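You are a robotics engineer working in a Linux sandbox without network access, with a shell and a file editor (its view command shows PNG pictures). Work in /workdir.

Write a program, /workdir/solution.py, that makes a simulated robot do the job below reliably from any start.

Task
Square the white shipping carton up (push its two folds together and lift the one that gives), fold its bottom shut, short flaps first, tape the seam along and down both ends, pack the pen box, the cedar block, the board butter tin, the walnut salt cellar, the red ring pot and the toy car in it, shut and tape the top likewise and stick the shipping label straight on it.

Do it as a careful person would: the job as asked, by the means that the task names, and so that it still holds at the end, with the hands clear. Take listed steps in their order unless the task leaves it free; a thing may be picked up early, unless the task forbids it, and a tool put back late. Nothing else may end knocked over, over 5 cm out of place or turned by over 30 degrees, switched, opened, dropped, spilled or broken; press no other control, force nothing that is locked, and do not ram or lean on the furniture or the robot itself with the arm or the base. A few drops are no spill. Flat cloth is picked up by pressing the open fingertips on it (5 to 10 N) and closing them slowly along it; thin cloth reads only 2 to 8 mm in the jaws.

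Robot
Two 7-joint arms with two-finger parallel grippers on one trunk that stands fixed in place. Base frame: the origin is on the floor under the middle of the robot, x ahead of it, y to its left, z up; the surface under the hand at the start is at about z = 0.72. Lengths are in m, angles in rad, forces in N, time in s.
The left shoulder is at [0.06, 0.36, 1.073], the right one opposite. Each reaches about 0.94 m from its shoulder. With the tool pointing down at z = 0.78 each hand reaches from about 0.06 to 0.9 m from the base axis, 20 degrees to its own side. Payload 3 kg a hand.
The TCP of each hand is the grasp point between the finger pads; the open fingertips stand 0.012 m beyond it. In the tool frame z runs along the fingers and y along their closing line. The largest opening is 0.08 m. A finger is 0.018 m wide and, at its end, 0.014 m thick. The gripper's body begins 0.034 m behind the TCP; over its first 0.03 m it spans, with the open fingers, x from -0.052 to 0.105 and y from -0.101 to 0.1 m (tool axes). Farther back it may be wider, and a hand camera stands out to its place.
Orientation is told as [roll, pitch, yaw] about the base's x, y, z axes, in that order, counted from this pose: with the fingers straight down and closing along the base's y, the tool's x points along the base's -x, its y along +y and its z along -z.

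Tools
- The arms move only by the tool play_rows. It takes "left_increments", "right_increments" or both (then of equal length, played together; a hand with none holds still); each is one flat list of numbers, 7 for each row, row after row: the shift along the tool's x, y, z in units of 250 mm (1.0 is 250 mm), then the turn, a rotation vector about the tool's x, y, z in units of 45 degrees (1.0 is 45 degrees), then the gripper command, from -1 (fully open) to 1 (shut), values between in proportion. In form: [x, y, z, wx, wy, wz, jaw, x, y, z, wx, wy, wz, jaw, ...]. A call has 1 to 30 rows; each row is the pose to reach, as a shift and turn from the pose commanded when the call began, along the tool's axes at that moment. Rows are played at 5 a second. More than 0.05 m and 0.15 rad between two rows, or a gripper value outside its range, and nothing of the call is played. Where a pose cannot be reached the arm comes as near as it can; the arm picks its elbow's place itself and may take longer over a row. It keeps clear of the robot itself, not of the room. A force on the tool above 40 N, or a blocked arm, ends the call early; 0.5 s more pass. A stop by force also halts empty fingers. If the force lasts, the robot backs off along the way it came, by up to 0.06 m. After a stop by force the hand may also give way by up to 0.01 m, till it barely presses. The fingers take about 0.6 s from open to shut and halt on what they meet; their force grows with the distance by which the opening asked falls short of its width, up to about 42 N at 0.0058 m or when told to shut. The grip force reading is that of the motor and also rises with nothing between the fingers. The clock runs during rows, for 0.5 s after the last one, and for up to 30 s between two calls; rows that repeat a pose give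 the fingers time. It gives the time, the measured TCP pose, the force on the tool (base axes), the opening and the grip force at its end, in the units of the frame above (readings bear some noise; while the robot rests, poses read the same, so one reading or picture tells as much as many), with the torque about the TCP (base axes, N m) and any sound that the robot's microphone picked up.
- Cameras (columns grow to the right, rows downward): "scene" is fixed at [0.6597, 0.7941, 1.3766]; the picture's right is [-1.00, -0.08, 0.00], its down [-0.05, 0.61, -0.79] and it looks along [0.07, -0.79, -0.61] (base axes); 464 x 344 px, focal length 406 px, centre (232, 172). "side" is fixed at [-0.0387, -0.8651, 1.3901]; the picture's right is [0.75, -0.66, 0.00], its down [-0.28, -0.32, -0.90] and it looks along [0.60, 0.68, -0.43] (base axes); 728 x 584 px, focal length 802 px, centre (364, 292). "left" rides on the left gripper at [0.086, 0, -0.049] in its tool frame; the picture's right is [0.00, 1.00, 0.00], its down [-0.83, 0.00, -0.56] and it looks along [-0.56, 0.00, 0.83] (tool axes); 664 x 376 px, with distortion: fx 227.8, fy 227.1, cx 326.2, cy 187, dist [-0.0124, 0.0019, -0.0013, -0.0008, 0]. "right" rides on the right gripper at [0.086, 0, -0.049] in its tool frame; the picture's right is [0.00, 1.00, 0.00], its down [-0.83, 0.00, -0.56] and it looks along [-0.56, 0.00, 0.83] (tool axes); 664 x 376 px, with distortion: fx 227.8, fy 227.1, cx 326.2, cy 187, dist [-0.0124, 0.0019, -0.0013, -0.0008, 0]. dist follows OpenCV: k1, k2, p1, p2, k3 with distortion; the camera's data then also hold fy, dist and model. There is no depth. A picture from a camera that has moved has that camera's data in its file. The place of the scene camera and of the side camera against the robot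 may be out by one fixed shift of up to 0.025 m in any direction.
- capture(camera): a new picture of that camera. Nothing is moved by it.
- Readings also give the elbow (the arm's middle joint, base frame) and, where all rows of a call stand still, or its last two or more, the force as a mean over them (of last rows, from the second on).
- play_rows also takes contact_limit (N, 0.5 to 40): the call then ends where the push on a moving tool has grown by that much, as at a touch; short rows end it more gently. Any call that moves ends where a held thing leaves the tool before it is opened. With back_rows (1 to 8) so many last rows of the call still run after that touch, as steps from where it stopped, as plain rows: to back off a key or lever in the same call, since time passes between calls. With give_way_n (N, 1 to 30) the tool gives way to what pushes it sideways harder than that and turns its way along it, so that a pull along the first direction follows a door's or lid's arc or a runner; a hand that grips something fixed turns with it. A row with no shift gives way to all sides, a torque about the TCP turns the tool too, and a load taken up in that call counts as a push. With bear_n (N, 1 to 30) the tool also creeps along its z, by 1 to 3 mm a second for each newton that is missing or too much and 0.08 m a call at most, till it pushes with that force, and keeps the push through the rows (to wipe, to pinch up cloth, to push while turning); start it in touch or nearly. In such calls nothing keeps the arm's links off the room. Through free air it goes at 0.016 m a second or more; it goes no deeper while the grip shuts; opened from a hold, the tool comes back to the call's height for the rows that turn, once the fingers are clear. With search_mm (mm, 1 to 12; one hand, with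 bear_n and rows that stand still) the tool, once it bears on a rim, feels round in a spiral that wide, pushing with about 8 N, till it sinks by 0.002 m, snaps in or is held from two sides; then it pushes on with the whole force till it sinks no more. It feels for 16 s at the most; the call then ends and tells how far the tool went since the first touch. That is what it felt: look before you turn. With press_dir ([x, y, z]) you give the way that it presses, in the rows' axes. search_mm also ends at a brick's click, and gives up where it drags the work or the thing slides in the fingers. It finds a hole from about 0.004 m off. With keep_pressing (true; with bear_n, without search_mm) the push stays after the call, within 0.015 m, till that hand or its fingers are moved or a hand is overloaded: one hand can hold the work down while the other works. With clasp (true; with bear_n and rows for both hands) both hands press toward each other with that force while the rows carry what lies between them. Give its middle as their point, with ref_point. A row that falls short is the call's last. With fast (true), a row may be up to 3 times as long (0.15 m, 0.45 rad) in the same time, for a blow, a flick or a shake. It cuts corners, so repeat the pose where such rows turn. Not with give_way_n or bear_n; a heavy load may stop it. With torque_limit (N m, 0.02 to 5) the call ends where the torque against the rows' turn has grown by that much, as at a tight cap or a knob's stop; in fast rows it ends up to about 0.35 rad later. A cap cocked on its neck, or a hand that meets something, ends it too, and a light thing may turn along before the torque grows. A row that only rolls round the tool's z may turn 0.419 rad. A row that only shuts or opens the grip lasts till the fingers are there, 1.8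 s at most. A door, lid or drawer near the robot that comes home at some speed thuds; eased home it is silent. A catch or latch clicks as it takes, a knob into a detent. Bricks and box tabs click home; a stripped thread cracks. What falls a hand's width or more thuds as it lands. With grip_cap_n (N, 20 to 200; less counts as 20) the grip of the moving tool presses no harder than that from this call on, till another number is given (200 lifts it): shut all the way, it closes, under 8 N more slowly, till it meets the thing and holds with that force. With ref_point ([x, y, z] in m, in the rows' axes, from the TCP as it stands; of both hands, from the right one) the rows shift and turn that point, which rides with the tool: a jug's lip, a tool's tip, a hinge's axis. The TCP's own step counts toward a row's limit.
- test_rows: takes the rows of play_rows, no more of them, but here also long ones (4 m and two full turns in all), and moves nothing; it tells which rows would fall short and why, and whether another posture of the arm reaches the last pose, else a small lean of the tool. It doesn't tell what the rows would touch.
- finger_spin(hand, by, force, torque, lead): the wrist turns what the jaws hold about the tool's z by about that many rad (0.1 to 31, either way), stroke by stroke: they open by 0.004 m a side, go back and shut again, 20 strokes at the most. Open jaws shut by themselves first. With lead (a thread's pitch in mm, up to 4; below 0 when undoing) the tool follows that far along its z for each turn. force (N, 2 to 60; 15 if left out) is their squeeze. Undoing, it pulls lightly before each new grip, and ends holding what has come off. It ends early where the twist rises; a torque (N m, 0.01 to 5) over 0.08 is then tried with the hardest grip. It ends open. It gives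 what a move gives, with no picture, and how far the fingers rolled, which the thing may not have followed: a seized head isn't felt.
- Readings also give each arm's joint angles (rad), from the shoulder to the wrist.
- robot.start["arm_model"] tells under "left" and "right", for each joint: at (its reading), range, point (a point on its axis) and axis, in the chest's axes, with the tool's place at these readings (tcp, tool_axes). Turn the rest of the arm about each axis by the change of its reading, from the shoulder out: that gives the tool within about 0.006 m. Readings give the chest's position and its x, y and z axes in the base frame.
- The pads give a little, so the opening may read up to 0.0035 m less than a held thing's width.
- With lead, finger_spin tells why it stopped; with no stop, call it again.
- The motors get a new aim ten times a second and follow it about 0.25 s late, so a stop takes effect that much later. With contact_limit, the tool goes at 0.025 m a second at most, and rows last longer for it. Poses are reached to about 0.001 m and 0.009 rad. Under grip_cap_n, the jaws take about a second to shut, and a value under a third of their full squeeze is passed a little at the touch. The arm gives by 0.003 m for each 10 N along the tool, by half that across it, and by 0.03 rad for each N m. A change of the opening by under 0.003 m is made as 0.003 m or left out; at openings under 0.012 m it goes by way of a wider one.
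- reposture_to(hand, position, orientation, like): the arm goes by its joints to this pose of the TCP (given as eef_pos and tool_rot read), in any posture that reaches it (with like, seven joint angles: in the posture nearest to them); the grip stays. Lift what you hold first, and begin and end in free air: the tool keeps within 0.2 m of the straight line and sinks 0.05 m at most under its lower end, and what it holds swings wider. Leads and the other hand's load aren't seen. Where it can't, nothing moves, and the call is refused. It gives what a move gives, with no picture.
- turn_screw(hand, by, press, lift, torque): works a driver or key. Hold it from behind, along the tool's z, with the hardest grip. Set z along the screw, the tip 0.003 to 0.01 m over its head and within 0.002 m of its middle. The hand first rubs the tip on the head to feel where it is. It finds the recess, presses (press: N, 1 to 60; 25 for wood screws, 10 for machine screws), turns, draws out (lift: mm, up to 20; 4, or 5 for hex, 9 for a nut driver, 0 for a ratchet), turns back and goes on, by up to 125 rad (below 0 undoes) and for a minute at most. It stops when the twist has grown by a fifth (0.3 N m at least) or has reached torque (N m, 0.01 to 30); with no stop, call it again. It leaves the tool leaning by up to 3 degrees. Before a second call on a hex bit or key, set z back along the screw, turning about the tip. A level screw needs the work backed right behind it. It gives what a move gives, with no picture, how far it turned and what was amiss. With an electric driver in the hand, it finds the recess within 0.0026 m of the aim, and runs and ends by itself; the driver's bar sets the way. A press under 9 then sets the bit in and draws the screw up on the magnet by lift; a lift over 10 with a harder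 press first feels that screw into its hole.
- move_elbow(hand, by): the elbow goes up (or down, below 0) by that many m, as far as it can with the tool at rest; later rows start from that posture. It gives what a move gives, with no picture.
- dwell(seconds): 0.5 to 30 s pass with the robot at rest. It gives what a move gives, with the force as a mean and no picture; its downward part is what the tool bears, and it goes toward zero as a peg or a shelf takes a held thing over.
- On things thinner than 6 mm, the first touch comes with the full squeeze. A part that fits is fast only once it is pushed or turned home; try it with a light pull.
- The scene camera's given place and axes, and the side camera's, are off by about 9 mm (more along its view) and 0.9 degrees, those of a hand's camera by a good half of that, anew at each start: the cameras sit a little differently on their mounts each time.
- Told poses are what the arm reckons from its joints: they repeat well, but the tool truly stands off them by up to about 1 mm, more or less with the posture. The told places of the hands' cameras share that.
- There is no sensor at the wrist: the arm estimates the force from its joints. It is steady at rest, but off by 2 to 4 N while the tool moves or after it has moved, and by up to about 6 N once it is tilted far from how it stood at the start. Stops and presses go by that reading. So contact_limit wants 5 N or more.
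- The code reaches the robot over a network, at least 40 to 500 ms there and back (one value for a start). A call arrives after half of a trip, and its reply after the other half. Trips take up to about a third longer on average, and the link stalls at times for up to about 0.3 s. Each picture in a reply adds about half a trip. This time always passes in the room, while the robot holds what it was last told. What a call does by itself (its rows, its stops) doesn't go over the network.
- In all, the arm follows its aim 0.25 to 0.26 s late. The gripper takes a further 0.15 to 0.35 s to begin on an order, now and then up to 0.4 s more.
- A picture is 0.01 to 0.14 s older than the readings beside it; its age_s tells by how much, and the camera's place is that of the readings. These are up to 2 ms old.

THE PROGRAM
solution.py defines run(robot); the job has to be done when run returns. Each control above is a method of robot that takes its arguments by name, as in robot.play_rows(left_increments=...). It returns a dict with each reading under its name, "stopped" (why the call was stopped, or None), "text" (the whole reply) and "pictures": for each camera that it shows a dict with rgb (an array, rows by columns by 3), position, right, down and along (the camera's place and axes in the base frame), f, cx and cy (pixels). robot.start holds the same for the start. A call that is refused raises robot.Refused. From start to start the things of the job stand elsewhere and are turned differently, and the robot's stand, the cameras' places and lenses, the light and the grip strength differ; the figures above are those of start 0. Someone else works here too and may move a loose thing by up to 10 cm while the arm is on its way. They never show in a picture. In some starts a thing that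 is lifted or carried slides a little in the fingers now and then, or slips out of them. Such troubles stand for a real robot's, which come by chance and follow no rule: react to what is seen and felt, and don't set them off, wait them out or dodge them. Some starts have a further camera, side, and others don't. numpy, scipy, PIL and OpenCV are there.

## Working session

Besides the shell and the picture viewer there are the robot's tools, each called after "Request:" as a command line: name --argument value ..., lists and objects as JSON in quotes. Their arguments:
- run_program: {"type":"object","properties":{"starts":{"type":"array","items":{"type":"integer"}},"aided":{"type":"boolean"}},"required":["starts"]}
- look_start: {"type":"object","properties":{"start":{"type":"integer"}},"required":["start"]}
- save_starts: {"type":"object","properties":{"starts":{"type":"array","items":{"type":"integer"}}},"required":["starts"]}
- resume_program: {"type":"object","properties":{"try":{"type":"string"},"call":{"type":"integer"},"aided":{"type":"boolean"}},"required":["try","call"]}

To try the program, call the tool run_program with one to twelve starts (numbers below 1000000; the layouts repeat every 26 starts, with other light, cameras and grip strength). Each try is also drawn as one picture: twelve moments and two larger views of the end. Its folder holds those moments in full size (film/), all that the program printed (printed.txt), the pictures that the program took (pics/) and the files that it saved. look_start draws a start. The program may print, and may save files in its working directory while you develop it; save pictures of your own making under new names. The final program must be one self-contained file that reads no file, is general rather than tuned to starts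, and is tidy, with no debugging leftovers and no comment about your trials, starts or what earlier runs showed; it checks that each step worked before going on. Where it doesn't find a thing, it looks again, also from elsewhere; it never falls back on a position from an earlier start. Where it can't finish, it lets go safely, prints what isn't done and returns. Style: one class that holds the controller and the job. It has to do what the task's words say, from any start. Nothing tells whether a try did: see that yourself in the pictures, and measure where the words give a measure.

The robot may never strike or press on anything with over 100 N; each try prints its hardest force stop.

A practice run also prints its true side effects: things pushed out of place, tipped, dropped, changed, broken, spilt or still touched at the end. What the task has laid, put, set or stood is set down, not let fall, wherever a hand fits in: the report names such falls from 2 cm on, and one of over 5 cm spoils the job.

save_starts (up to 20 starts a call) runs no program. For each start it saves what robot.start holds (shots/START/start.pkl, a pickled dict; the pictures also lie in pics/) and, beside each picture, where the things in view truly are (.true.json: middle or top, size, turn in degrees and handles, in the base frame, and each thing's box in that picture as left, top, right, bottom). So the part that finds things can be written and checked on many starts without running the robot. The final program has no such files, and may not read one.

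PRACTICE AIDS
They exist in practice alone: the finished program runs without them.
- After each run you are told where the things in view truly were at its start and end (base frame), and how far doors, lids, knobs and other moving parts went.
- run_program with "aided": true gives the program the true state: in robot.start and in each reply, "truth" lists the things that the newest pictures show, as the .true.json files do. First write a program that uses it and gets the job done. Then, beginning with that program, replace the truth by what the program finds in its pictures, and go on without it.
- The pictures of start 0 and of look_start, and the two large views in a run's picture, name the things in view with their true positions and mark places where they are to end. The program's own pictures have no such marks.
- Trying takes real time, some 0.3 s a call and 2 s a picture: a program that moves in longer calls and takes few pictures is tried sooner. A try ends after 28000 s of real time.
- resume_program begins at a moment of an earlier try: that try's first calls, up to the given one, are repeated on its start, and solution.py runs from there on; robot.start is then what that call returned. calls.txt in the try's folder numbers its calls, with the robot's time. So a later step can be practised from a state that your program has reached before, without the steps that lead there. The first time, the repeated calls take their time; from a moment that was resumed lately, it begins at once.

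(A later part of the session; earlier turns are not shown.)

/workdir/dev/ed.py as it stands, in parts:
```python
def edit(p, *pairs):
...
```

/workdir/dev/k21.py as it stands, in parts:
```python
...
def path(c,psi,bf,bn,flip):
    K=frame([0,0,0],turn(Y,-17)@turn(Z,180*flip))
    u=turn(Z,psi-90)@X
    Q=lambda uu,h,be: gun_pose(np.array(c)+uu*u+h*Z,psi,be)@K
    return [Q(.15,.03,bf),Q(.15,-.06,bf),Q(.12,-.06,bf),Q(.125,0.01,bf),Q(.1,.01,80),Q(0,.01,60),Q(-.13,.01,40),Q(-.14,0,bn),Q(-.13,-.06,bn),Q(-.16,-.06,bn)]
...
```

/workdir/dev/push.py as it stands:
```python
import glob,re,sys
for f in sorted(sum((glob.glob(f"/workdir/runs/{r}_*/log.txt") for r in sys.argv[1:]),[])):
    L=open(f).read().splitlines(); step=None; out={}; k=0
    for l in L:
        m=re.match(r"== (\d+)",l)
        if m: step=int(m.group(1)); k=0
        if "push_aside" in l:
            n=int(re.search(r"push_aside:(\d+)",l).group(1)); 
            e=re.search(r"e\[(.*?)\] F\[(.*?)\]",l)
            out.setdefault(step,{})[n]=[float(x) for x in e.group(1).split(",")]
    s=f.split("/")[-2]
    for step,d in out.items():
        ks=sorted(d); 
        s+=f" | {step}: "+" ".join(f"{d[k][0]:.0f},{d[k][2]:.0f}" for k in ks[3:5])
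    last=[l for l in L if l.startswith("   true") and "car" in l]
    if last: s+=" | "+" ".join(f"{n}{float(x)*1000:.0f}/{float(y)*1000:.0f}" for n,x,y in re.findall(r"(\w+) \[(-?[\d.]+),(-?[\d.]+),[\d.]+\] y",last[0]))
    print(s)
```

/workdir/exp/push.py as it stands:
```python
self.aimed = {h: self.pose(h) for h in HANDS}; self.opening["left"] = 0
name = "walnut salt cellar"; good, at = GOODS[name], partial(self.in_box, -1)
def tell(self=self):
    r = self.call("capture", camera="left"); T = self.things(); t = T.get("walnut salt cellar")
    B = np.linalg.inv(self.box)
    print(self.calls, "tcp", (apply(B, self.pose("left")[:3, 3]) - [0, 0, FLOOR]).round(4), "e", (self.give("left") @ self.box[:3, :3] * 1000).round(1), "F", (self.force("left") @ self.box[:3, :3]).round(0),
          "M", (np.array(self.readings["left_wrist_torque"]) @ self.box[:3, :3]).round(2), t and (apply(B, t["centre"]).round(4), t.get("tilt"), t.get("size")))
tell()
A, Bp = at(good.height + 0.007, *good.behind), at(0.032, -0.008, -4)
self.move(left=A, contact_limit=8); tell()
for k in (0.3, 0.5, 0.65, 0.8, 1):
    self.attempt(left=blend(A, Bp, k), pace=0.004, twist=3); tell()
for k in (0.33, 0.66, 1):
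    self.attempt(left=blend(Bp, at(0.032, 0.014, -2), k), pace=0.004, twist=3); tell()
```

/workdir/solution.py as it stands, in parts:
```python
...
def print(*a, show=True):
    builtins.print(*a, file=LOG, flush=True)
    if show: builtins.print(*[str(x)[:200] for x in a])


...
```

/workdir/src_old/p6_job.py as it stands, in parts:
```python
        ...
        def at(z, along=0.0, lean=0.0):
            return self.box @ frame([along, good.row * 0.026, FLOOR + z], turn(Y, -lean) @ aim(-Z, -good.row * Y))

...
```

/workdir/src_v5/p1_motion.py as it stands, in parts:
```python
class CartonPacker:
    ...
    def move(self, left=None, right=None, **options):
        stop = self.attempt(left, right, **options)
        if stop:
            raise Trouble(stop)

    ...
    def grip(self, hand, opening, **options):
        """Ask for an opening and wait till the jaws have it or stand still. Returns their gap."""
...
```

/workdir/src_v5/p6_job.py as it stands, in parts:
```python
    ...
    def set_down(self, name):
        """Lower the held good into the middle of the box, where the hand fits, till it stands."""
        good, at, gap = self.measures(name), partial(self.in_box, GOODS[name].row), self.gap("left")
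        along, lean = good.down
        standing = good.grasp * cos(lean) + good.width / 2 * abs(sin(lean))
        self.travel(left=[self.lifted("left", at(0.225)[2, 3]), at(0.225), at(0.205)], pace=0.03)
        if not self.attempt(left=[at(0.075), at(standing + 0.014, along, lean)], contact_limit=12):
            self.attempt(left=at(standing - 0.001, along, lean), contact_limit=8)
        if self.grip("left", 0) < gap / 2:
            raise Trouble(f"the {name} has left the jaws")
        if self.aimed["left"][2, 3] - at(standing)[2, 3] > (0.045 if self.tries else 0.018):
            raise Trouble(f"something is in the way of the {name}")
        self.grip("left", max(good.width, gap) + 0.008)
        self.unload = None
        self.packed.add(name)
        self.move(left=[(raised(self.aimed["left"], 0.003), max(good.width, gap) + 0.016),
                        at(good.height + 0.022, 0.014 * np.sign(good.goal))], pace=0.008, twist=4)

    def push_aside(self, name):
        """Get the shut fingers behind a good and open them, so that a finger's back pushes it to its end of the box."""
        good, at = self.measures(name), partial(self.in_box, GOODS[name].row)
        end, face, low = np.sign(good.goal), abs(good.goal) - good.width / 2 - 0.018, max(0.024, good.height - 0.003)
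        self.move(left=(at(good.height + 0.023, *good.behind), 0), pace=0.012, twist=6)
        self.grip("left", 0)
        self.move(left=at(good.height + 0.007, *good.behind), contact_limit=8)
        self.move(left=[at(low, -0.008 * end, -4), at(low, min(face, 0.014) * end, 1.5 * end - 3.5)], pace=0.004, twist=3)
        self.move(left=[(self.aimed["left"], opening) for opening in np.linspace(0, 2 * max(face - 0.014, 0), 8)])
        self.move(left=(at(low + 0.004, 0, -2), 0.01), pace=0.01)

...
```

Request:
resume_program --try "074_start55" --call 416 --aided true

```text
start 55: the program ran to its end; ended at 870 s after 10 calls; force stops 0; side effects: none; picture: runs/076_start55/film.png
truly, at the start (base frame, m): white shipping carton middle [0.686, -0.066, 0.722], turned -79.0 degrees; pen box middle [0.908, 0.206, 0.747], turned -97.0 degrees; white shipping carton inside top [0.642, -0.074, 0.808], turned -79.0 degrees; cedar block middle [0.736, 0.185, 0.746], turned -101.0 degrees; board butter tin middle [0.833, 0.265, 0.748], turned -98.0 degrees; walnut salt cellar middle [0.82, 0.172, 0.753], turned -98.0 degrees; red ring pot middle [0.749, 0.278, 0.752], turned -98.0 degrees; toy car middle [0.668, 0.239, 0.752], turned -94.0 degrees; shipping label middle [0.952, -0.303, 0.795], turned -85.0 degrees; white shipping carton back bottom flap middle [0.625, -0.25, 0.732], turned to 0.0 degrees (shut 90.0, open 0.0); order board middle [0.787, 0.223, 0.727], turned -98.0 degrees; white shipping carton back wall middle [0.717, -0.233, 0.732], turned to 178.0 degrees (shut 90.0, open 0.0); white shipping carton right bottom flap middle [0.635, -0.284, 0.725], turned to -0.0 degrees (shut 90.0, open 0.0); white shipping carton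 right wall middle [0.724, -0.267, 0.725], turned to 2.0 degrees (shut 90.0, open 0.0); white shipping carton back top flap middle [0.81, -0.215, 0.732], turned to 0.0 degrees (shut 90.0, open 0.0); white shipping carton right top flap middle [0.812, -0.251, 0.725], turned to -0.0 degrees (shut 90.0, open 0.0)
truly, at the end (base frame, m): white shipping carton middle [0.647, -0.161, 0.772], turned 170.0 degrees; pen box middle [0.591, -0.07, 0.739], turned -76.0 degrees; white shipping carton inside top [0.663, -0.076, 0.728], turned 170.0 degrees; cedar block middle [0.761, -0.064, 0.738], turned -99.0 degrees; board butter tin middle [0.714, -0.061, 0.74], turned -114.0 degrees; walnut salt cellar middle [0.666, -0.106, 0.742], turned -162.0 degrees; red ring pot middle [0.749, 0.278, 0.752], turned -98.0 degrees; toy car middle [0.668, 0.239, 0.752], turned -94.0 degrees; shipping label middle [0.952, -0.303, 0.795], turned -85.0 degrees; white shipping carton front bottom flap middle [0.655, -0.119, 0.722], turned to 90.1 degrees (shut 90.0, open 0.0); white shipping carton right bottom flap middle [0.585, -0.062, 0.726], turned to 89.9 degrees (shut 90.0, open 0.0); white shipping carton right wall middle [0.543, -0.054, 0.772], turned to 89.9 degrees (shut 90.0, open 0.0); white shipping carton back bottom flap middle [0.67, -0.033, 0.722], turned to 90.1 degrees (shut 90.0, open 0.0); white shipping carton front top flap middle [0.647, -0.161, 0.866], turned to 0.5 degrees (shut 90.0, open 0.0); white shipping carton back wall middle [0.678, 0.01, 0.772], turned to 90.1 degrees (shut 90.0, open 0.0); white shipping carton right top flap middle [0.543, -0.054, 0.862], turned to 0.0 degrees (shut 90.0, open 0.0)
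truly, parts that move: white shipping carton back bottom flap turns from 90 (shut) to 0 (open) degrees: 0 at the start, -0.3 to 90.3 on the way, 90.1 at the end; white shipping carton back wall turns from 90 (shut) to 0 (open) degrees: 178 at the start, 45 to 178 on the way, 90.1 at the end; white shipping carton right bottom flap turns from 90 (shut) to 0 (open) degrees: -0 at the start, -0.2 to 123.3 on the way, 89.9 at the end; white shipping carton right wall turns from 90 (shut) to 0 (open) degrees: 2 at the start, 2 to 135 on the way, 89.9 at the end; white shipping carton back top flap turns from 90 (shut) to 0 (open) degrees: 0 at the start, 0 to 1.3 on the way, 1.3 at the end; white shipping carton right top flap turns from 90 (shut) to 0 (open) degrees: -0 at the start, -0 to -0 on the way, 0 at the end; white shipping carton left wall turns from 90 (shut) to 0 (open) degrees: 2 at the start, 2 to 90.7 on the way, 89.9 at the end; white shipping carton left bottom flap turns from 90 (shut) to 0 (open) degrees: 0 at the start, 0 to 122.9 on the way, 89.9 at the end
held tcp [ 0.019  -0.0274  0.0302] g 0.0534 F [ 1. -1. -0.] (array([ 0.0192, -0.03  ,  0.026 ]), 2) [ 0.001  -0.0003  0.    ]
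open tcp [ 0.0191 -0.0273  0.0301] g 0.0634 F [ 1. -1.  1.] (array([ 0.0182, -0.0301,  0.024 ]), 5) [ 0.001  -0.0003  0.    ]
up tcp [ 0.0139 -0.0283  0.0568] g 0.0714 F [1. 1. 0.] (array([ 0.0182, -0.0301,  0.024 ]), 5) [ 0.001  -0.0003  0.    ]
behind tcp [-0.0302 -0.029   0.0578] g 0.0478 F [-0.  2. -0.] (array([ 0.01  , -0.0296,  0.022 ]), 0) [ 0.001  -0.0003  0.    ]
shut tcp [-0.0302 -0.029   0.0577] g 0.0 F [-0.  2. -0.] (array([ 0.01  , -0.0296,  0.022 ]), 0) [ 0.001  -0.0003  0.    ]
== end call=408 t=869 real=12
```

```bash
cd /workdir && python3 - <<'E'
import sys; sys.path.insert(0,'dev')
from ed import edit
edit("p6_job.py",
('''        self.move(left=(at(good.height + 0.023, *good.behind), 0), pace=0.012, twist=6)
        self.grip("left", 0)
        self.move(left=at(good.height + 0.007, *good.behind), contact_limit=8)
        self.move(left=[at(low, -0.008 * end, -4), at(low, min(face, 0.014) * end, 1.5 * end - 3.5)], pace=0.004, twist=3)
''','''        self.grip("left", 0)
        self.move(left=at(good.height + 0.026, *good.behind), pace=0.012, twist=6)
        self.move(left=at(good.height + 0.007, *good.behind), contact_limit=8)
        self.move(left=[at(low, -0.008 * end, -4), at(low, min(face, 0.014) * end, 1.5 * end - 3.5)],
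                  pace=0.004, twist=3, contact_limit=14)
'''),
('''                        at(good.height + 0.022, 0.014 * np.sign(good.goal))], pace=0.008, twist=4)''',
 '''                        at(good.height + 0.026, 0.014 * np.sign(good.goal))], pace=0.008, twist=4)'''))
E
python3 build.py -r 74:55 11 -l 16; cat src/p2_vision.py src/p3_job.py src/p4_job.py
```

```text
resume 074_start55 call 213
    # ------------------------------------------------------------------ cameras

    def make_view(self, hand, picture):
        """An undistorted picture with its camera's pose, as told and as corrected."""
        K = np.array([[picture["f"], 0, picture["cx"]], [0, picture.get("fy", picture["f"]), picture["cy"]], [0, 0, 1]])
        rgb = np.ascontiguousarray(picture["rgb"], np.uint8)
        maps = cv2.initUndistortRectifyMap(K, np.array(picture.get("dist", [0] * 5), float), None, K,
                                           rgb.shape[1::-1], cv2.CV_32FC1)
        axes = np.column_stack([picture["right"], picture["down"], picture["along"]])
        told = frame(picture["position"], Rotation.from_matrix(axes).as_matrix())
        rgb = cv2.remap(rgb, *maps, cv2.INTER_CUBIC, borderMode=cv2.BORDER_REPLICATE)
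        r, g, b = np.log(rgb.astype(np.float32) + 12).transpose(2, 0, 1)
        return SimpleNamespace(rgb=rgb, tones=np.dstack([(r + g + b) / 3, r - g, g - b]), slopes={}, K=K, hand=hand,
                               told=told, pose=told @ self.correction[hand], clear=self.clear_part(K, rgb.shape[:2]))

    @staticmethod
    def clear_part(K, shape):
        """1 where neither the open fingers nor the border spoil a hand camera's picture."""
        clear = np.pad(np.ones((shape[0] - 8, shape[1] - 8), np.float32), 4)
        for side in (1, -1):
            corners = [[x, side * y, z] for z, wide, thick in ((0.016, 0.014, 0.059), (-0.03, 0.02, 0.072))
                       for x in (-wide, wide) for y in (0.035, thick)]
            local = apply(np.linalg.inv(HAND_CAMERA), corners)
            cv2.fillConvexPoly(clear, cv2.convexHull(((local / local[:, 2:]) @ K.T)[:, :2].astype(np.int32)), 0)
        return clear

    def capture(self, hand):
        return self.make_view(hand, self.call("capture", camera=hand)["pictures"][hand])

    def look(self, *hands):
        """Let the hands come to rest and take a picture with each."""
        self.play({hand: [(self.aimed[hand], self.opening[hand])] for hand in hands})
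        return [self.capture(hand) for hand in hands]

    @staticmethod
    def viewpoint(target, azimuth, slant, distance):
        """The tool pose whose camera looks at the target from that azimuth and slant from the vertical."""
        out = turn(Z, azimuth) @ X
        along, right = -(out * sin(slant) + Z * cos(slant)), np.cross(out, Z)
        camera = frame(np.asarray(target) - distance * along, np.column_stack([right, np.cross(along, right), along]))
        return camera @ np.linalg.inv(HAND_CAMERA)

    # ------------------------------------------------------------------ squaring the carton up

    @staticmethod
    def at_left_fold(flat, push, lean=0.0):
        return flat @ frame([0, 0.129 - push, 0.0135], turn(X, lean) @ aim(-Z, Y))

    @staticmethod
    def at_right_fold(flat, angle, push):
        y = -0.129 - 0.17 * cos(angle) - BOARD * min(1, 1.2 * sin(angle)) + push
        z = max(0.0135, 0.0045 + 0.17 * sin(angle) - np.interp(angle, [80, 100], [0, 0.004]))
        return flat @ frame([0, y, z], aim(-Z, Y))

    def push_folds(self):
        """Slide the flat carton to a clear place, push its folds together and lift the right one."""
        goal = on_table(0.68, -0.055, 0)
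        self.travel(raised(self.at_left_fold(self.tube, 0), 0.22), raised(self.at_right_fold(self.tube, 0, 0), 0.22))
        self.see_tube(self.look(*HANDS))
        flat = self.tube
        left, right = self.at_left_fold(flat, -0.006, 12), self.at_right_fold(flat, 0, -0.008)
        self.travel([(raised(left, 0.1), 0.04), raised(left, 0.03)], [(raised(right, 0.1), 0.04), raised(right, 0.03)])
        self.move(left, right, contact_limit=12)
        way = [blend(flat, goal, t) for t in np.linspace(0, 1, 6)]
        self.move([self.at_left_fold(at, 0.007, 12) for at in way],
                  [self.at_right_fold(at, 0, 0.007) for at in way], pace=0.006, twist=2)
        self.tube = goal
        if (self.give("left") - self.give("right"))[1] < 0.004:
            raise Trouble("the folds are not between the hands")
        self.move(self.at_left_fold(goal, 0.014), self.at_right_fold(goal, 0, 0.014), pace=0.003, twist=3)
        arc = [(angle, np.interp(angle, [8, 25], [0.014, 0.003])) for angle in (6, 10, 15, 20, 25, 33, 42, 50)]
        self.move([self.at_left_fold(goal, push) for _, push in arc],
                  [self.at_right_fold(goal, angle, push) for angle, push in arc], pace=0.008)
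        self.move(right=[self.at_right_fold(goal, angle, 0.003) for angle in (40, 30, 20)]
                  + [self.at_right_fold(goal, 8, -0.006)], pace=0.015)
        self.move(left=self.at_left_fold(goal, -0.005), pace=0.005)
        self.shear = 10

    def break_creases(self):
        """Pin the lowest flap down and fold the tube well past square, so that it stays open."""
        tube, start, level = self.tube, self.shear, aim([cos(12), 0, -sin(12)], Z)

        def pin(x, z):
            return tube @ frame([x, -0.065, z], level)

        def arc(first, last, count):
            return [self.at_right_fold(tube, angle, 0.002) for angle in np.linspace(first, last, count)]

        self.travel(right=PARKED["right"])
        self.reposture("left", frame([0.50, 0.1, 0.95], level), "hold flap")
        near = self.at_right_fold(tube, start, -0.008)
        self.travel([(pin(-0.21, 0.21), 0), pin(-0.19, 0.1), pin(-0.17, 0.018)],
                    [(raised(near, 0.22), 0.04), raised(near, 0.15), raised(near, 0.03)])
        self.move([pin(-0.133, 0.018), pin(-0.133, 0.0095)], near, pace=0.008)
        self.move(right=arc(start, 125, 29), pace=0.02)
        self.attempt(right=arc(126, 135, 10), contact_limit=10)
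        self.move(right=arc(128, 75, 11) + [self.at_right_fold(tube, 55, -0.005)], pace=0.03)
        self.shear = 74
        self.move([pin(-0.133, 0.025), pin(-0.2, 0.04)], raised(self.aimed["right"], 0.05), pace=0.02)
        self.travel([pin(-0.22, 0.21), frame([0.46, 0.14, 1.0], level)], [self.lifted("right"), PARKED["right"]])
        self.reset("left")

    @staticmethod
    def clasp(middle, half, roll, droop):
        """Both hands on either side of a frame's origin, fingertips that far out along its y."""
        reach = half + FINGERTIP * cos(droop) + 0.007 * abs(sin(droop))
        return {hand: middle @ frame(side * reach * Y, turn(Y, roll) @ aim(-side * Y, Z) @ turn(Y, -droop))
                for hand, side in SIDE.items()}

    def close_clasp(self, poses):
        self.move(**poses, pace=0.005)
        if sum(self.give(hand) @ poses[hand][:3, 2] for hand in HANDS) > -0.004:
            raise Trouble("the carton is not between the hands")

    def move_clasped(self, stations, **options):
        self.move(**{hand: [station[hand] for station in stations] for hand in HANDS}, **options)

    def stand_up(self):
        """Clasp the end walls and stand the tube on its top flaps."""
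        held = self.tube @ frame([0, -0.13 * cos(self.shear) / sin(self.shear), 0.13])
        self.park(*HANDS)
        for hand in HANDS:
            self.reposture(hand, self.clasp(shifted(held, [-0.04, 0, 0.12]), 0.19, -35, 13)[hand], "clasp")
        self.travel(**{hand: (T, 0.05) for hand, T in self.clasp(held, 0.15, -35, 13).items()})
        self.close_clasp(self.clasp(held, 0.118, -35, 13))
        x, y = WORKPLACE[:2]
        stations = [self.clasp(raised(held, 0.06), 0.118, -35, 13)]
        stations += [self.clasp(frame([x + 0.043 * sin(a), y, 0.9 + 0.043 * cos(a)]), 0.118, a - 35, 13)
                     for a in range(0, 91, 10)]
        self.move_clasped(stations, pace=0.02, twist=6)
        self.box = on_table(x, y, -90)
        down = frame([x + 0.043, y, TABLE + 0.136])
        self.move(**self.clasp(down, 0.118, 55, 13), pace=0.008)
        self.move(**self.clasp(down, 0.15, 55, 13), pace=0.01)
        self.travel(**self.clasp(raised(down, 0.2), 0.2, 0, 30))
        self.reset(*HANDS)

    # ------------------------------------------------------------------ moving the box

    def stands_at(self, place):
        distance, angle = apart(self.box, on_table(*place))
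        return distance < 0.015 and angle < 4

    def place_box(self, place):
        self.park(*HANDS)
        (self.drag_box if abs(self.flaps[0, -1]) < 15 else self.slide_box)(on_table(*place))

    def drag_box(self, goal):
        """Pinch the open box's right flap and lead the box over the table."""
        pinch = frame([0, 0.068 * sin(self.flaps[0, -1]) - HALF_WIDTH, self.deck + 0.068], aim(-Z, -X))
        self.travel(right=[self.lifted("right"), (raised(self.box @ pinch, 0.075), 0.04)])
        self.move(right=self.box @ pinch, contact_limit=10)
        self.grip("right", 0, grip_cap_n=20)
        self.move(right=[blend(self.box, goal, t) @ pinch for t in np.linspace(0, 1, 9)], pace=0.015, twist=4.5)
        self.box = goal
        self.grip("right", 0.04)

    def slide_box(self, goal):
        """Clasp the side walls and slide the box over the table."""
        def held(box, half, lift=0.0):
            return self.clasp(raised(box, min(self.deck - 0.022, 0.14) + lift), half, 0, 13)

        for hand in HANDS:
            self.reposture(hand, held(self.box, 0.16, 0.2)[hand], "clasp")
        self.travel(**{hand: (T, 0.07) for hand, T in held(self.box, 0.115).items()})
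        self.close_clasp(held(self.box, 0.084))
        self.move_clasped([held(blend(self.box, goal, t), 0.084) for t in np.linspace(0, 1, 5)], pace=0.01, twist=3)
        self.box = goal
        self.move(**held(goal, 0.115), pace=0.01)
        self.travel(**held(goal, 0.16, 0.2))
        self.reset(*HANDS)

    def turn_over(self):
        """Clasp the side walls and turn the box onto its taped bottom."""
        def held(box, height, roll, half=0.084):
            return self.clasp(raised(box, height), half, roll, 13 * cos(roll))

        if not self.stands_at(WORKPLACE):
            return self.place_box(WORKPLACE)
        goal = on_table(*WORKPLACE)
        self.park(*HANDS)
        for hand in HANDS:
            self.reposture(hand, held(self.box, 0.28, -180, 0.15)[hand], "turn over")
        self.travel(**{hand: (T, 0.07) for hand, T in held(self.box, 0.115, -180, 0.11).items()})
        self.close_clasp(held(self.box, 0.115, -180))
        self.move_clasped([held(self.box, 0.19, roll) for roll in range(-180, 1, 10)], pace=0.02, twist=6)
        self.box, self.deck, self.flaps, self.strips = goal, UPRIGHT, dict.fromkeys(FLAPS, 0), 0
        self.move_clasped([held(goal, 0.19, 0), held(goal, 0.088, 0)], pace=0.015)
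        self.move(**held(goal, 0.079, 0), pace=0.003)
        self.move(**held(goal, 0.079, 0, 0.12), pace=0.01)
        self.travel(**held(goal, 0.28, 0, 0.16))
        self.reset(*HANDS)

    # ------------------------------------------------------------------ flaps

    def on_deck(self, p, R=np.eye(3)):
        """A pose given in the box's axes, from the middle of its upper opening."""
        return self.box @ frame(np.asarray(p) + self.deck * Z, R)

    def midway(self):
        """Where the middle between the long flaps' edges lies across the box."""
        return np.clip(FLAP * (sin(self.flaps[0, -1]) - sin(self.flaps[0, 1])) / 2, -0.003, 0.003)

    def at_short_flap(self, end, angle, press=0.004):
        """The shut fingertips ride on a short flap without sliding: on its edge, and past level on their corner."""
        inward = -end * X
        along, outward = inward * sin(angle) + Z * cos(angle), Z * sin(angle) - inward * cos(angle)
        if angle <= 90:
            tip = FLAP * along - 0.007 * inward - np.interp(angle, [40, 70], [press, 0]) * along
        else:
            tip = (FLAP - 0.019) * along + 0.014 * inward
        hinge = [end * HALF_LENGTH, 0.026 + self.midway(), SHORT_HINGE - LONG_HINGE]
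        return self.on_deck(hinge + tip + 0.002 * outward * sin(angle) + FINGERTIP * Z, aim(-Z, -Y))

    def fold_short_flap(self, end):
        """Fold a short flap well into the box, so that it springs back only part of the way."""
        start = self.flaps[end, 0]
        first = self.at_short_flap(end, start)
        over = TABLE + self.deck + FLAP + 0.045
        self.park("left")
        self.travel(right=[(raised(first, over - first[2, 3]), 0), raised(first, 0.012)])
        self.grip("right", 0)
        self.move(right=first, pace=0.005)
        self.move(right=[self.at_short_flap(end, angle) for angle in np.linspace(start, 125, 26)], contact_limit=16)
        self.flaps[end, 0] = 65
        self.move(right=[self.at_short_flap(end, angle, 0) for angle in np.linspace(125, 65, 7)], pace=0.03)

    def at_long_flap(self, side, angle, press=0.004):
        """The fingertips on the edge of a long flap, leaning in from its side."""
        inward = -side * Y
        along, outward = inward * sin(angle) + Z * cos(angle), Z * sin(angle) - inward * cos(angle)
        R = turn(X, -side * 30) @ aim(-Z, side * Y)
        tip = side * HALF_WIDTH * Y + (FLAP - np.interp(angle, [45, 80], [press, 0])) * along + 0.002 * outward
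        if angle >= 60:
            tip -= 0.008 * (along + R[:, 0])
        return self.on_deck(tip - FINGERTIP * R[:, 2], R)

    def long_arc(self, side, start, end, press=0.004):
        return [self.at_long_flap(side, angle, press) for angle in np.linspace(start, end, int(abs(end - start) / 5) + 2)]

    def fold_right_flap(self):
        """The left hand keeps the short flaps down until the right long flap covers them."""
        holder = self.on_deck([0, 0.044, 0.009], aim(-Z, Y))
        first, across = self.at_long_flap(-1, self.flaps[0, -1]), self.box[:3, 1]
        self.travel([(raised(holder, 0.12), 0.08), raised(holder, 0.05)],
                    [(raised(first, 0.06), 0.06), raised(first, 0.015)])
        self.move(left=holder, contact_limit=14)
        self.move(right=first, pace=0.005)
        self.move(right=self.long_arc(-1, self.flaps[0, -1], 40), pace=0.02)
        self.move(left=[shifted(holder, 0.11 * Z + 0.01 * across), shifted(holder, 0.13 * Z + 0.1 * across)], pace=0.02)
        self.move(right=self.long_arc(-1, 40, 92), pace=0.02)
        self.flaps.update({(0, -1): 42, (1, 0): 87, (-1, 0): 87})
        self.move(right=self.long_arc(-1, 90, 40, 0)[::2]
                  + [raised(self.at_long_flap(-1, 40), 0.03), shifted(first, 0.05 * Z - 0.1 * across)], pace=0.02)

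    def fold_left_flap(self):
        first = self.at_long_flap(1, self.flaps[0, 1])
        self.travel(left=[(raised(first, 0.06), 0.06), raised(first, 0.01)], right=PARKED["right"])
        self.move(left=first, pace=0.005)
        self.move(left=self.long_arc(1, self.flaps[0, 1], 92), pace=0.02)
        self.flaps[0, 1] = 42
        self.move(left=self.long_arc(1, 90, 40, 0)[::2] + [raised(self.at_long_flap(1, 40), 0.05)], pace=0.02)
```

```bash
cd /workdir && cat src/p5_job.py src/p9_run.py
```

```text
    # ------------------------------------------------------------------ taping
    # A station of the gun is its roller's place along the seam, its height over the deck and the gun's slope.

    def straddle(self):
        """The left fingers press both long flaps shut near the close end, one on each."""
        pose = self.on_deck([-0.08, 0, 0.012], turn(Y, -15) @ aim(-Z, -X))
        self.travel(left=[(raised(pose, 0.113), 0.08), raised(pose, 0.075)])
        self.move(left=[raised(pose, 0.048), (raised(pose, 0.033), 0.06), (raised(pose, 0.018), 0.046),
                        (raised(pose, 0.007), 0.04), raised(pose, -0.002)], pace=0.005)
        if not 0.002 < self.give("left")[2] < 0.011:
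            raise Trouble("the long flaps do not lie shut")

    def step_aside(self):
        """Take the left hand off the flaps and out to the box's side."""
        up = raised(self.aimed["left"], 0.03)
        self.move(left=up, pace=0.01)
        self.move(left=(shifted(up, 0.1 * self.box[:3, 1] + 0.03 * Z), 0.06))

    @staticmethod
    def at_gun(gun, forward=0.008):
        """The grasp close behind the gun's roll, where a weak grip still presses the roller on."""
        return gun @ frame([forward, 0, 0.029], DOWN @ turn(Y, -17))

    def find_gun(self):
        lookouts = [frame([0.70, -0.45, 1.0], DOWN), frame([0.62, -0.36, 1.08], DOWN),
                    self.viewpoint([0.76, -0.46, TABLE], -110, 35, 0.36)]
        gun, = self.sight("right", ["tape gun"], [(lookout, on_table(0.75, -0.45, 0)) for lookout in lookouts]).values()
        return self.home_in("right", "tape gun", gun, lambda T: T @ frame([-0.01, 0, 0.21], DOWN))

    def grip_handle(self, hand):
        if abs(self.grip(hand, 0, grip_cap_n=200) - 0.022) > 0.003:
            raise Trouble("the jaws missed the tape gun's handle")

    def take_gun(self, gun):
        if self.tips["tape gun"]:  # its plate is uppermost and leaves the fingers less room
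            gun = gun @ frame([-0.028, 0, -0.003])
        else:
            seen = self.home_in("right", "tape gun", gun, lambda T: raised(self.at_gun(T, 0), 0.07))
            if apart(gun, seen)[0] > 0.012 or self.tips["tape gun"]:
                raise Trouble("the tape gun has moved")
        self.move(right=[(raised(self.at_gun(gun, 0), 0.05), 0.06), self.at_gun(gun, 0)], contact_limit=10)
        self.grip("right", 0.027)
        self.move(right=self.at_gun(gun), pace=0.002)
        self.grip_handle("right")
        self.gun_rest = self.aimed["right"] if self.gun_rest is None else self.gun_rest
        self.unload = partial(self.lay_gun_down, 0.05)
        self.move(right=raised(self.aimed["right"], 0.02), pace=0.004)

    def lay_gun_down(self, clearance=0.22):
        if self.put_down("right", self.gun_rest, clearance) and not self.tips["tape gun"]:
            self.gun_rest = None

    def turn_gun_over(self):
        """The right hand lets the gun hang nose down; the left takes its handle's end, turns it and hands it back."""
        hanging = frame([0.45, -0.17, 0.98], turn(Z, 15) @ aim(-Y, -Z))
        tail = [hanging @ frame([-0.112, 0, 0.024], turn(X, angle) @ aim(X, -Z)) for angle in (0, 90, 180)]
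        first, second = self.at_gun(hanging, -0.011), self.at_gun(hanging @ frame(-0.007 * Z, turn(Y, 4)), -0.003)
        away = shifted(first, 0.12 * hanging[:3, 2])
        self.move(right=[self.lifted("right", 0.97), raised(self.gun_rest, 0.22), away, first], pace=0.02, twist=5)
        self.travel(left=[self.lifted("left", 1.14), (raised(tail[0], 0.05), 0.05)])
        self.move(left=tail[0], contact_limit=10)
        self.grip_handle("left")
        self.unload = partial(self.put_down, "left", frame([*SPARE_PLACES[0], TABLE + 0.29], DOWN), 0.06)
        self.grip("right", 0.05)
        self.move(right=away, pace=0.02)
        self.move(left=tail[1:], twist=5)
        self.tips["tape gun"] = 0
        self.move(right=blend(second, away, 0.3))
        self.attempt(right=second, contact_limit=8)
        self.grip_handle("right")
        self.unload = self.lay_gun_down
        self.grip("left", 0.05)
        self.move(left=[raised(tail[2], 0.05), shifted(tail[2], 0.05 * Z + 0.25 * Y)], pace=0.02)
        self.reset("left")
        self.move(right=away, pace=0.02)

    def restore_gun(self):
        """Bring the gun back to its place after it has left the jaws elsewhere."""
        self.park("left")
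        gun = self.find_gun()
        distance, angle = apart(self.at_gun(gun), self.gun_rest)
        if distance < 0.02 and angle < 8 and not self.tips["tape gun"]:
            self.gun_rest = None
        else:
            self.take_gun(gun)
            if self.tips["tape gun"]:
                self.turn_gun_over()
            self.lay_gun_down(0.1)
        self.reset(*HANDS)

    def gun_aloft(self):
        R = turn(Z, 30) @ turn(Y, -20) @ turn(X, 45) @ DOWN @ turn(Y, -17)
        return frame([0.70, -0.38, TABLE + self.deck + 0.21], R)

    def at_roller(self, along, height, slope):
        return self.on_deck([along, 0, height], aim(Y, -X * cos(slope) + Z * sin(slope))) @ np.linalg.inv(self.roller)

    def roll(self, *stations, pace=0.004, twist=4.0):
        self.move(right=[self.at_roller(*station) for station in stations], pace=pace, twist=twist)

    def press_roller(self, stations, normal, enough):
        """Step the roller into a face till the arm gives by enough. Returns the last station and the give."""
        for station in stations:
            self.roll(station)
            give = self.give("right", self.roller[:3, 3]) @ self.box[:3, :3] @ normal
            if give > enough:
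                break
        if give < 0.4 * enough:
            raise Trouble("the roller does not meet the box")
        return station, give

    def tape_far_end(self):
        self.move(right=[self.gun_aloft(), self.at_roller(0.15, 0.04, 84), self.at_roller(0.147, -0.046, 95)], twist=6)
        along = self.press_roller([(u, -0.046, 95) for u in np.arange(0.131, 0.118, -0.003)], X, 0.0075)[0][0]
        self.roll((along - 0.002, -0.035, 95), (along - 0.004, -0.006, 95))
        self.roll((0.128, 0, 94), (0.133, 0.011, 90), (0.125, 0.023, 85), (0.111, 0.023, 80), twist=3)

    def tape_seam(self):
        """Press the roller on the flaps, which tells how far it stands out of the hand, and run it along the seam."""
        (_, height, _), give = self.press_roller([(0.11, h, 80) for h in np.arange(0.0165, -0.002, -0.003)], Z, 0.0035)
        self.roller = self.roller @ frame((0.0138 - height - give) * X)
        self.roll((0.11, 0.0098, 80), (0.05, 0.0098, 80), pace=0.005)
        aside = self.on_deck([0, 0.068, 0.0095], turn(X, -40) @ aim(-Z, Y))
        self.step_aside()
        self.move(left=[shifted(aside, 0.06 * self.box[:3, 1] + 0.04 * Z), raised(aside, 0.02)])
        self.move(left=aside, pace=0.005)
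        self.roll((-0.112, 0.0098, 70), pace=0.008)

    def tape_close_end(self):
        """Go wide round the edge, down the wall, and tip the gun till its blade cuts the tape."""
        self.roll((-0.118, 0.017, 60), (-0.133, 0.014, 40), (-0.145, 0.002, 20), (-0.145, -0.009, 14))
        steady = self.on_deck([0.035, 0.058, 0.0085], turn(X, -10) @ aim(-Z, Y))
        self.move(left=[raised(self.aimed["left"], 0.015), raised(steady, 0.015)], pace=0.015)
        self.move(left=steady, pace=0.005)
        along = self.press_roller([(u, -0.009, 14) for u in np.arange(-0.136, -0.123, 0.002)], -X, 0.003)[0][0]
        self.roll((along + 0.001, -0.046, 14))
        self.strips += "rip" in self.sounds
        self.sounds = ""
        for slope in (40, 44, 48, 51):
            self.roll((along + 0.00015 * (slope - 10), -0.046, slope), twist=3)
            if "snap" in self.sounds:
                break

    def return_gun(self):
        """Take the gun off the box, the left hand out of its way, and lay it down where it was."""
        roller = np.linalg.inv(self.on_deck([0, 0, 0])) @ self.aimed["right"] @ self.roller
        along, across, height = roller[:3, 3]
        slope = math.degrees(math.atan2(roller[2, 0], -roller[0, 0]))
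        way = []
        if abs(across) < 0.03:
            along = np.clip(1.4 * along, -0.17, 0.15) if height < 0.005 else along
            self.attempt(right=self.at_roller(along, height + 0.02 * (height >= 0.005), slope), pace=0.006)
            way = [self.at_roller(along, 0.05, np.clip(slope, 60, 84)), self.at_roller(max(along, -0.05), 0.08, 72)]
        if way and along < 0.08 and self.aimed["left"][2, 3] < TABLE + self.deck + 0.05:
            self.step_aside()
        self.park("left")
        self.move(right=way + [self.gun_aloft(), raised(self.gun_rest, 0.22)], twist=7)
        self.lay_gun_down()

    def tape(self):
        """Up the far end, along the seam and down the close end in one strip."""
        if not self.stands_at(WORKPLACE):
            return self.place_box(WORKPLACE)
        if self.gun_rest is not None:
            self.restore_gun()
        self.travel(right=PARKED["right"])
        self.straddle()
        self.take_gun(self.find_gun())
        self.move(right=raised(self.aimed["right"], 0.23), pace=0.025)
        self.roller, self.unload = frame(R=turn(Y, 17)) @ frame([-0.171, -0.0335, 0]), self.return_gun
        self.sounds = ""
        self.tape_far_end()
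        self.tape_seam()
        self.tape_close_end()
        self.return_gun()
        self.reset(*HANDS)

    def is_taped(self):
        """Whether the pictures show tape all along the seam and down both ends."""
        if not self.strips:
            return False
        self.travel(left=PARKED["left"],
                    right=self.viewpoint(self.on_deck([HALF_LENGTH, 0, -0.04])[:3, 3], heading(self.box) - 55, 47, 0.2))
        far = self.look("right")
        self.travel(right=PARKED["right"])
        patch = np.array(list(itertools.product((-0.002, 0.002), (-0.012, -0.006, 0.006, 0.012))))
        depths = (0.009, 0.027, 0.044)[:3 if self.strips == 1 else 2]
        seam = [[[u + a, b, 0.002] for a, b in patch] for u in np.arange(-0.11, 0.12, 0.02)]
        ends = [[[[end * 0.124, b, a - depth] for a, b in patch] for depth in depths] for end in (1, -1)]
        return all(np.max([self.coverage(view, "tape", apply(self.on_deck([0, 0, 0]), points)) for view in views], 0).min() > 0.5
                   for views, points in ((self.views, seam), (far, ends[0]), (self.views, ends[1])))



def run(robot):
    CartonPacker(robot).run()
```

Request:
resume_program --try "074_start55" --call 213 --aided true

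```text
start 55: the program ran to its end; ended at 1019 s after 272 calls; force stops 0; side effects: none; picture: runs/077_start55/film.png
truly, at the start (base frame, m): white shipping carton middle [0.686, -0.066, 0.722], turned -79.0 degrees; pen box middle [0.908, 0.206, 0.747], turned -97.0 degrees; white shipping carton inside top [0.642, -0.074, 0.808], turned -79.0 degrees; cedar block middle [0.736, 0.185, 0.746], turned -101.0 degrees; board butter tin middle [0.833, 0.265, 0.748], turned -98.0 degrees; walnut salt cellar middle [0.82, 0.172, 0.753], turned -98.0 degrees; red ring pot middle [0.749, 0.278, 0.752], turned -98.0 degrees; toy car middle [0.668, 0.239, 0.752], turned -94.0 degrees; shipping label middle [0.952, -0.303, 0.795], turned -85.0 degrees; white shipping carton back bottom flap middle [0.625, -0.25, 0.732], turned to 0.0 degrees (shut 90.0, open 0.0); order board middle [0.787, 0.223, 0.727], turned -98.0 degrees; white shipping carton back wall middle [0.717, -0.233, 0.732], turned to 178.0 degrees (shut 90.0, open 0.0); white shipping carton right bottom flap middle [0.635, -0.284, 0.725], turned to -0.0 degrees (shut 90.0, open 0.0); white shipping carton right wall middle [0.724, -0.267, 0.725], turned to 2.0 degrees (shut 90.0, open 0.0); white shipping carton back top flap middle [0.81, -0.215, 0.732], turned to 0.0 degrees (shut 90.0, open 0.0); white shipping carton right top flap middle [0.812, -0.251, 0.725], turned to -0.0 degrees (shut 90.0, open 0.0)
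truly, at the end (base frame, m): white shipping carton middle [0.642, -0.161, 0.772], turned 169.0 degrees; pen box middle [0.567, -0.066, 0.739], turned -94.0 degrees; white shipping carton inside top [0.658, -0.075, 0.728], turned 169.0 degrees; cedar block middle [0.761, -0.061, 0.738], turned -100.0 degrees; board butter tin middle [0.714, -0.058, 0.74], turned -115.0 degrees; walnut salt cellar middle [0.737, -0.122, 0.746], turned -164.0 degrees; red ring pot middle [0.663, -0.106, 0.741], turned -109.0 degrees; toy car middle [0.638, -0.046, 0.743], turned -97.0 degrees; shipping label middle [0.952, -0.303, 0.795], turned -85.0 degrees; white shipping carton front top flap middle [0.642, -0.16, 0.866], turned to 0.5 degrees (shut 90.0, open 0.0); white shipping carton back top flap middle [0.674, 0.01, 0.866], turned to 0.5 degrees (shut 90.0, open 0.0); white shipping carton right top flap middle [0.538, -0.053, 0.862], turned to 0.0 degrees (shut 90.0, open 0.0); red tape gun middle [0.753, -0.465, 0.749], turned 5.0 degrees; white shipping carton back wall middle [0.674, 0.01, 0.772], turned to 90.1 degrees (shut 90.0, open 0.0); order board middle [0.787, 0.223, 0.727], turned -98.0 degrees; white shipping carton right wall middle [0.538, -0.053, 0.772], turned to 89.9 degrees (shut 90.0, open 0.0)
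truly, parts that move: white shipping carton back bottom flap turns from 90 (shut) to 0 (open) degrees: 0 at the start, -0.3 to 90.3 on the way, 90.1 at the end; white shipping carton back wall turns from 90 (shut) to 0 (open) degrees: 178 at the start, 45 to 178 on the way, 90.1 at the end; white shipping carton right bottom flap turns from 90 (shut) to 0 (open) degrees: -0 at the start, -0.2 to 123.3 on the way, 89.8 at the end; white shipping carton right wall turns from 90 (shut) to 0 (open) degrees: 2 at the start, 2 to 135 on the way, 89.9 at the end; white shipping carton back top flap turns from 90 (shut) to 0 (open) degrees: 0 at the start, 0 to 1.2 on the way, 0.5 at the end; white shipping carton right top flap turns from 90 (shut) to 0 (open) degrees: -0 at the start, -0 to -0 on the way, 0 at the end; white shipping carton left wall turns from 90 (shut) to 0 (open) degrees: 2 at the start, 2 to 90.7 on the way, 89.9 at the end; white shipping carton left bottom flap turns from 90 (shut) to 0 (open) degrees: 0 at the start, 0 to 122.9 on the way, 89.8 at the end
While trying to pack the pen box: stopped in row 2 (left hand): the held thing left the tool; the commanded pose is now the measured one
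-- 11 pack the pen box: 2 tries, call 336
The job is done.
== end call=485 t=1018 real=578
```

```bash
cd /workdir && python3 dev/push.py 077; awk 'length>120 {print FILENAME":"FNR": "$0}' src/p*.py; python3 -m pyflakes --version 2>/dev/null; python3 build.py --final && python3 - <<'E'
import ast,re
src=open('/workdir/solution.py').read()
tree=ast.parse(src)
names=[n.name for n in ast.walk(tree) if isinstance(n,ast.FunctionDef)]+[t.id for n in tree.body if isinstance(n,ast.Assign) for tt in n.targets for t in ast.walk(tt) if isinstance(t,ast.Name)]
print([n for n in names if len(re.findall(r"\b"+n+r"\b",src))<2])
attrs=set(re.findall(r"self\.(\w+)",src)); print([a for a in attrs if len(re.findall(r"\b"+a+r"\b",src))<2])
print(len(src.splitlines()))
E
```

```text
077_start55 | 11: -0,0 0,-0 | 12: -0,-0 -0,-0 | 13: 0,-0 0,-0 | 14: 0,-0 0,-0 | box-91/-8 block98/34 tin52/28 cellar86/-31 pot11/-29 car-25/25
src/p2z_fit.py:119:             drawn.append([lower > 25, upper[k] > 25, abs(shear - 90) < 70 or k % 2 == 0, abs(shear - 90) < 70 or k % 2 == 1])
src/p2z_fit.py:237:         snapped = [self.snap(view, outline, self.refine([view], outline, self.search([view], outline, p, 0.015, 2, 0.003),
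src/p2z_fit.py:248:         card = apply(self.tube, list(itertools.product(np.linspace(-0.12, 0.12, 9), np.linspace(-0.27, 0.1, 13), [0.008])))
src/p2z_fit.py:335:         turns = np.arange(-80, 90, 10) if name == "shipping label" else np.arange(0, 360, 10)  # a feeder faces the robot
src/p2z_fit.py:338:             T = match(frame([*near[:2, 3], TABLE + BOARD_TOP * (name in GOODS)], near[:3, :3]), reach, turns, 0.003).pose
src/p4_job.py:46:         return [self.at_long_flap(side, angle, press) for angle in np.linspace(start, end, int(abs(end - start) / 5) + 2)]
src/p5_job.py:190:         return all(np.max([self.coverage(view, "tape", apply(self.on_deck([0, 0, 0]), points)) for view in views], 0).min() > 0.5
src/p6_job.py:58:             path = [good[:3, 3] + (DRAWN_TO - from_shoulder(good) + along) * out + across * GOODS[name].length * np.cross(Z, out)
src/p6_job.py:115:         return self.box @ frame([along, row * 0.026 + self.midway(), FLOOR + height], turn(Y, -lean) @ aim(-Z, -row * Y))
src/p7_job.py:12:         feeder, = self.sight("right", ["shipping label"], [(pose, on_table(0.93, -0.3, -90)) for pose in lookouts]).values()
src/p7_job.py:71:         p, share = self.refine(self.views, self.label_outline, self.search(self.views, self.label_outline, p, 0.03, 10, 0.003),
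src/p7_job.py:83:             return [(f"fold the {face}'s first short flap", partial(self.fold_short_flap, 1), partial(folded, (1, 0), 57)),
src/p7_job.py:84:                     (f"fold the {face}'s other short flap", partial(self.fold_short_flap, -1), partial(folded, (-1, 0), 57)),
src/p7_job.py:85:                     ("set the box right for taping", partial(self.place_box, WORKPLACE), partial(self.stands_at, WORKPLACE)),
src/p7_job.py:96:                 *[(f"pack the {name}", partial(self.pack, name), partial(self.packed.__contains__, name)) for name in GOODS],
src/p7_job.py:98:                 ("set the box right for the label", partial(self.place_box, LABEL_PLACE), partial(self.stands_at, LABEL_PLACE)),
['__init__']
[]
1486
```

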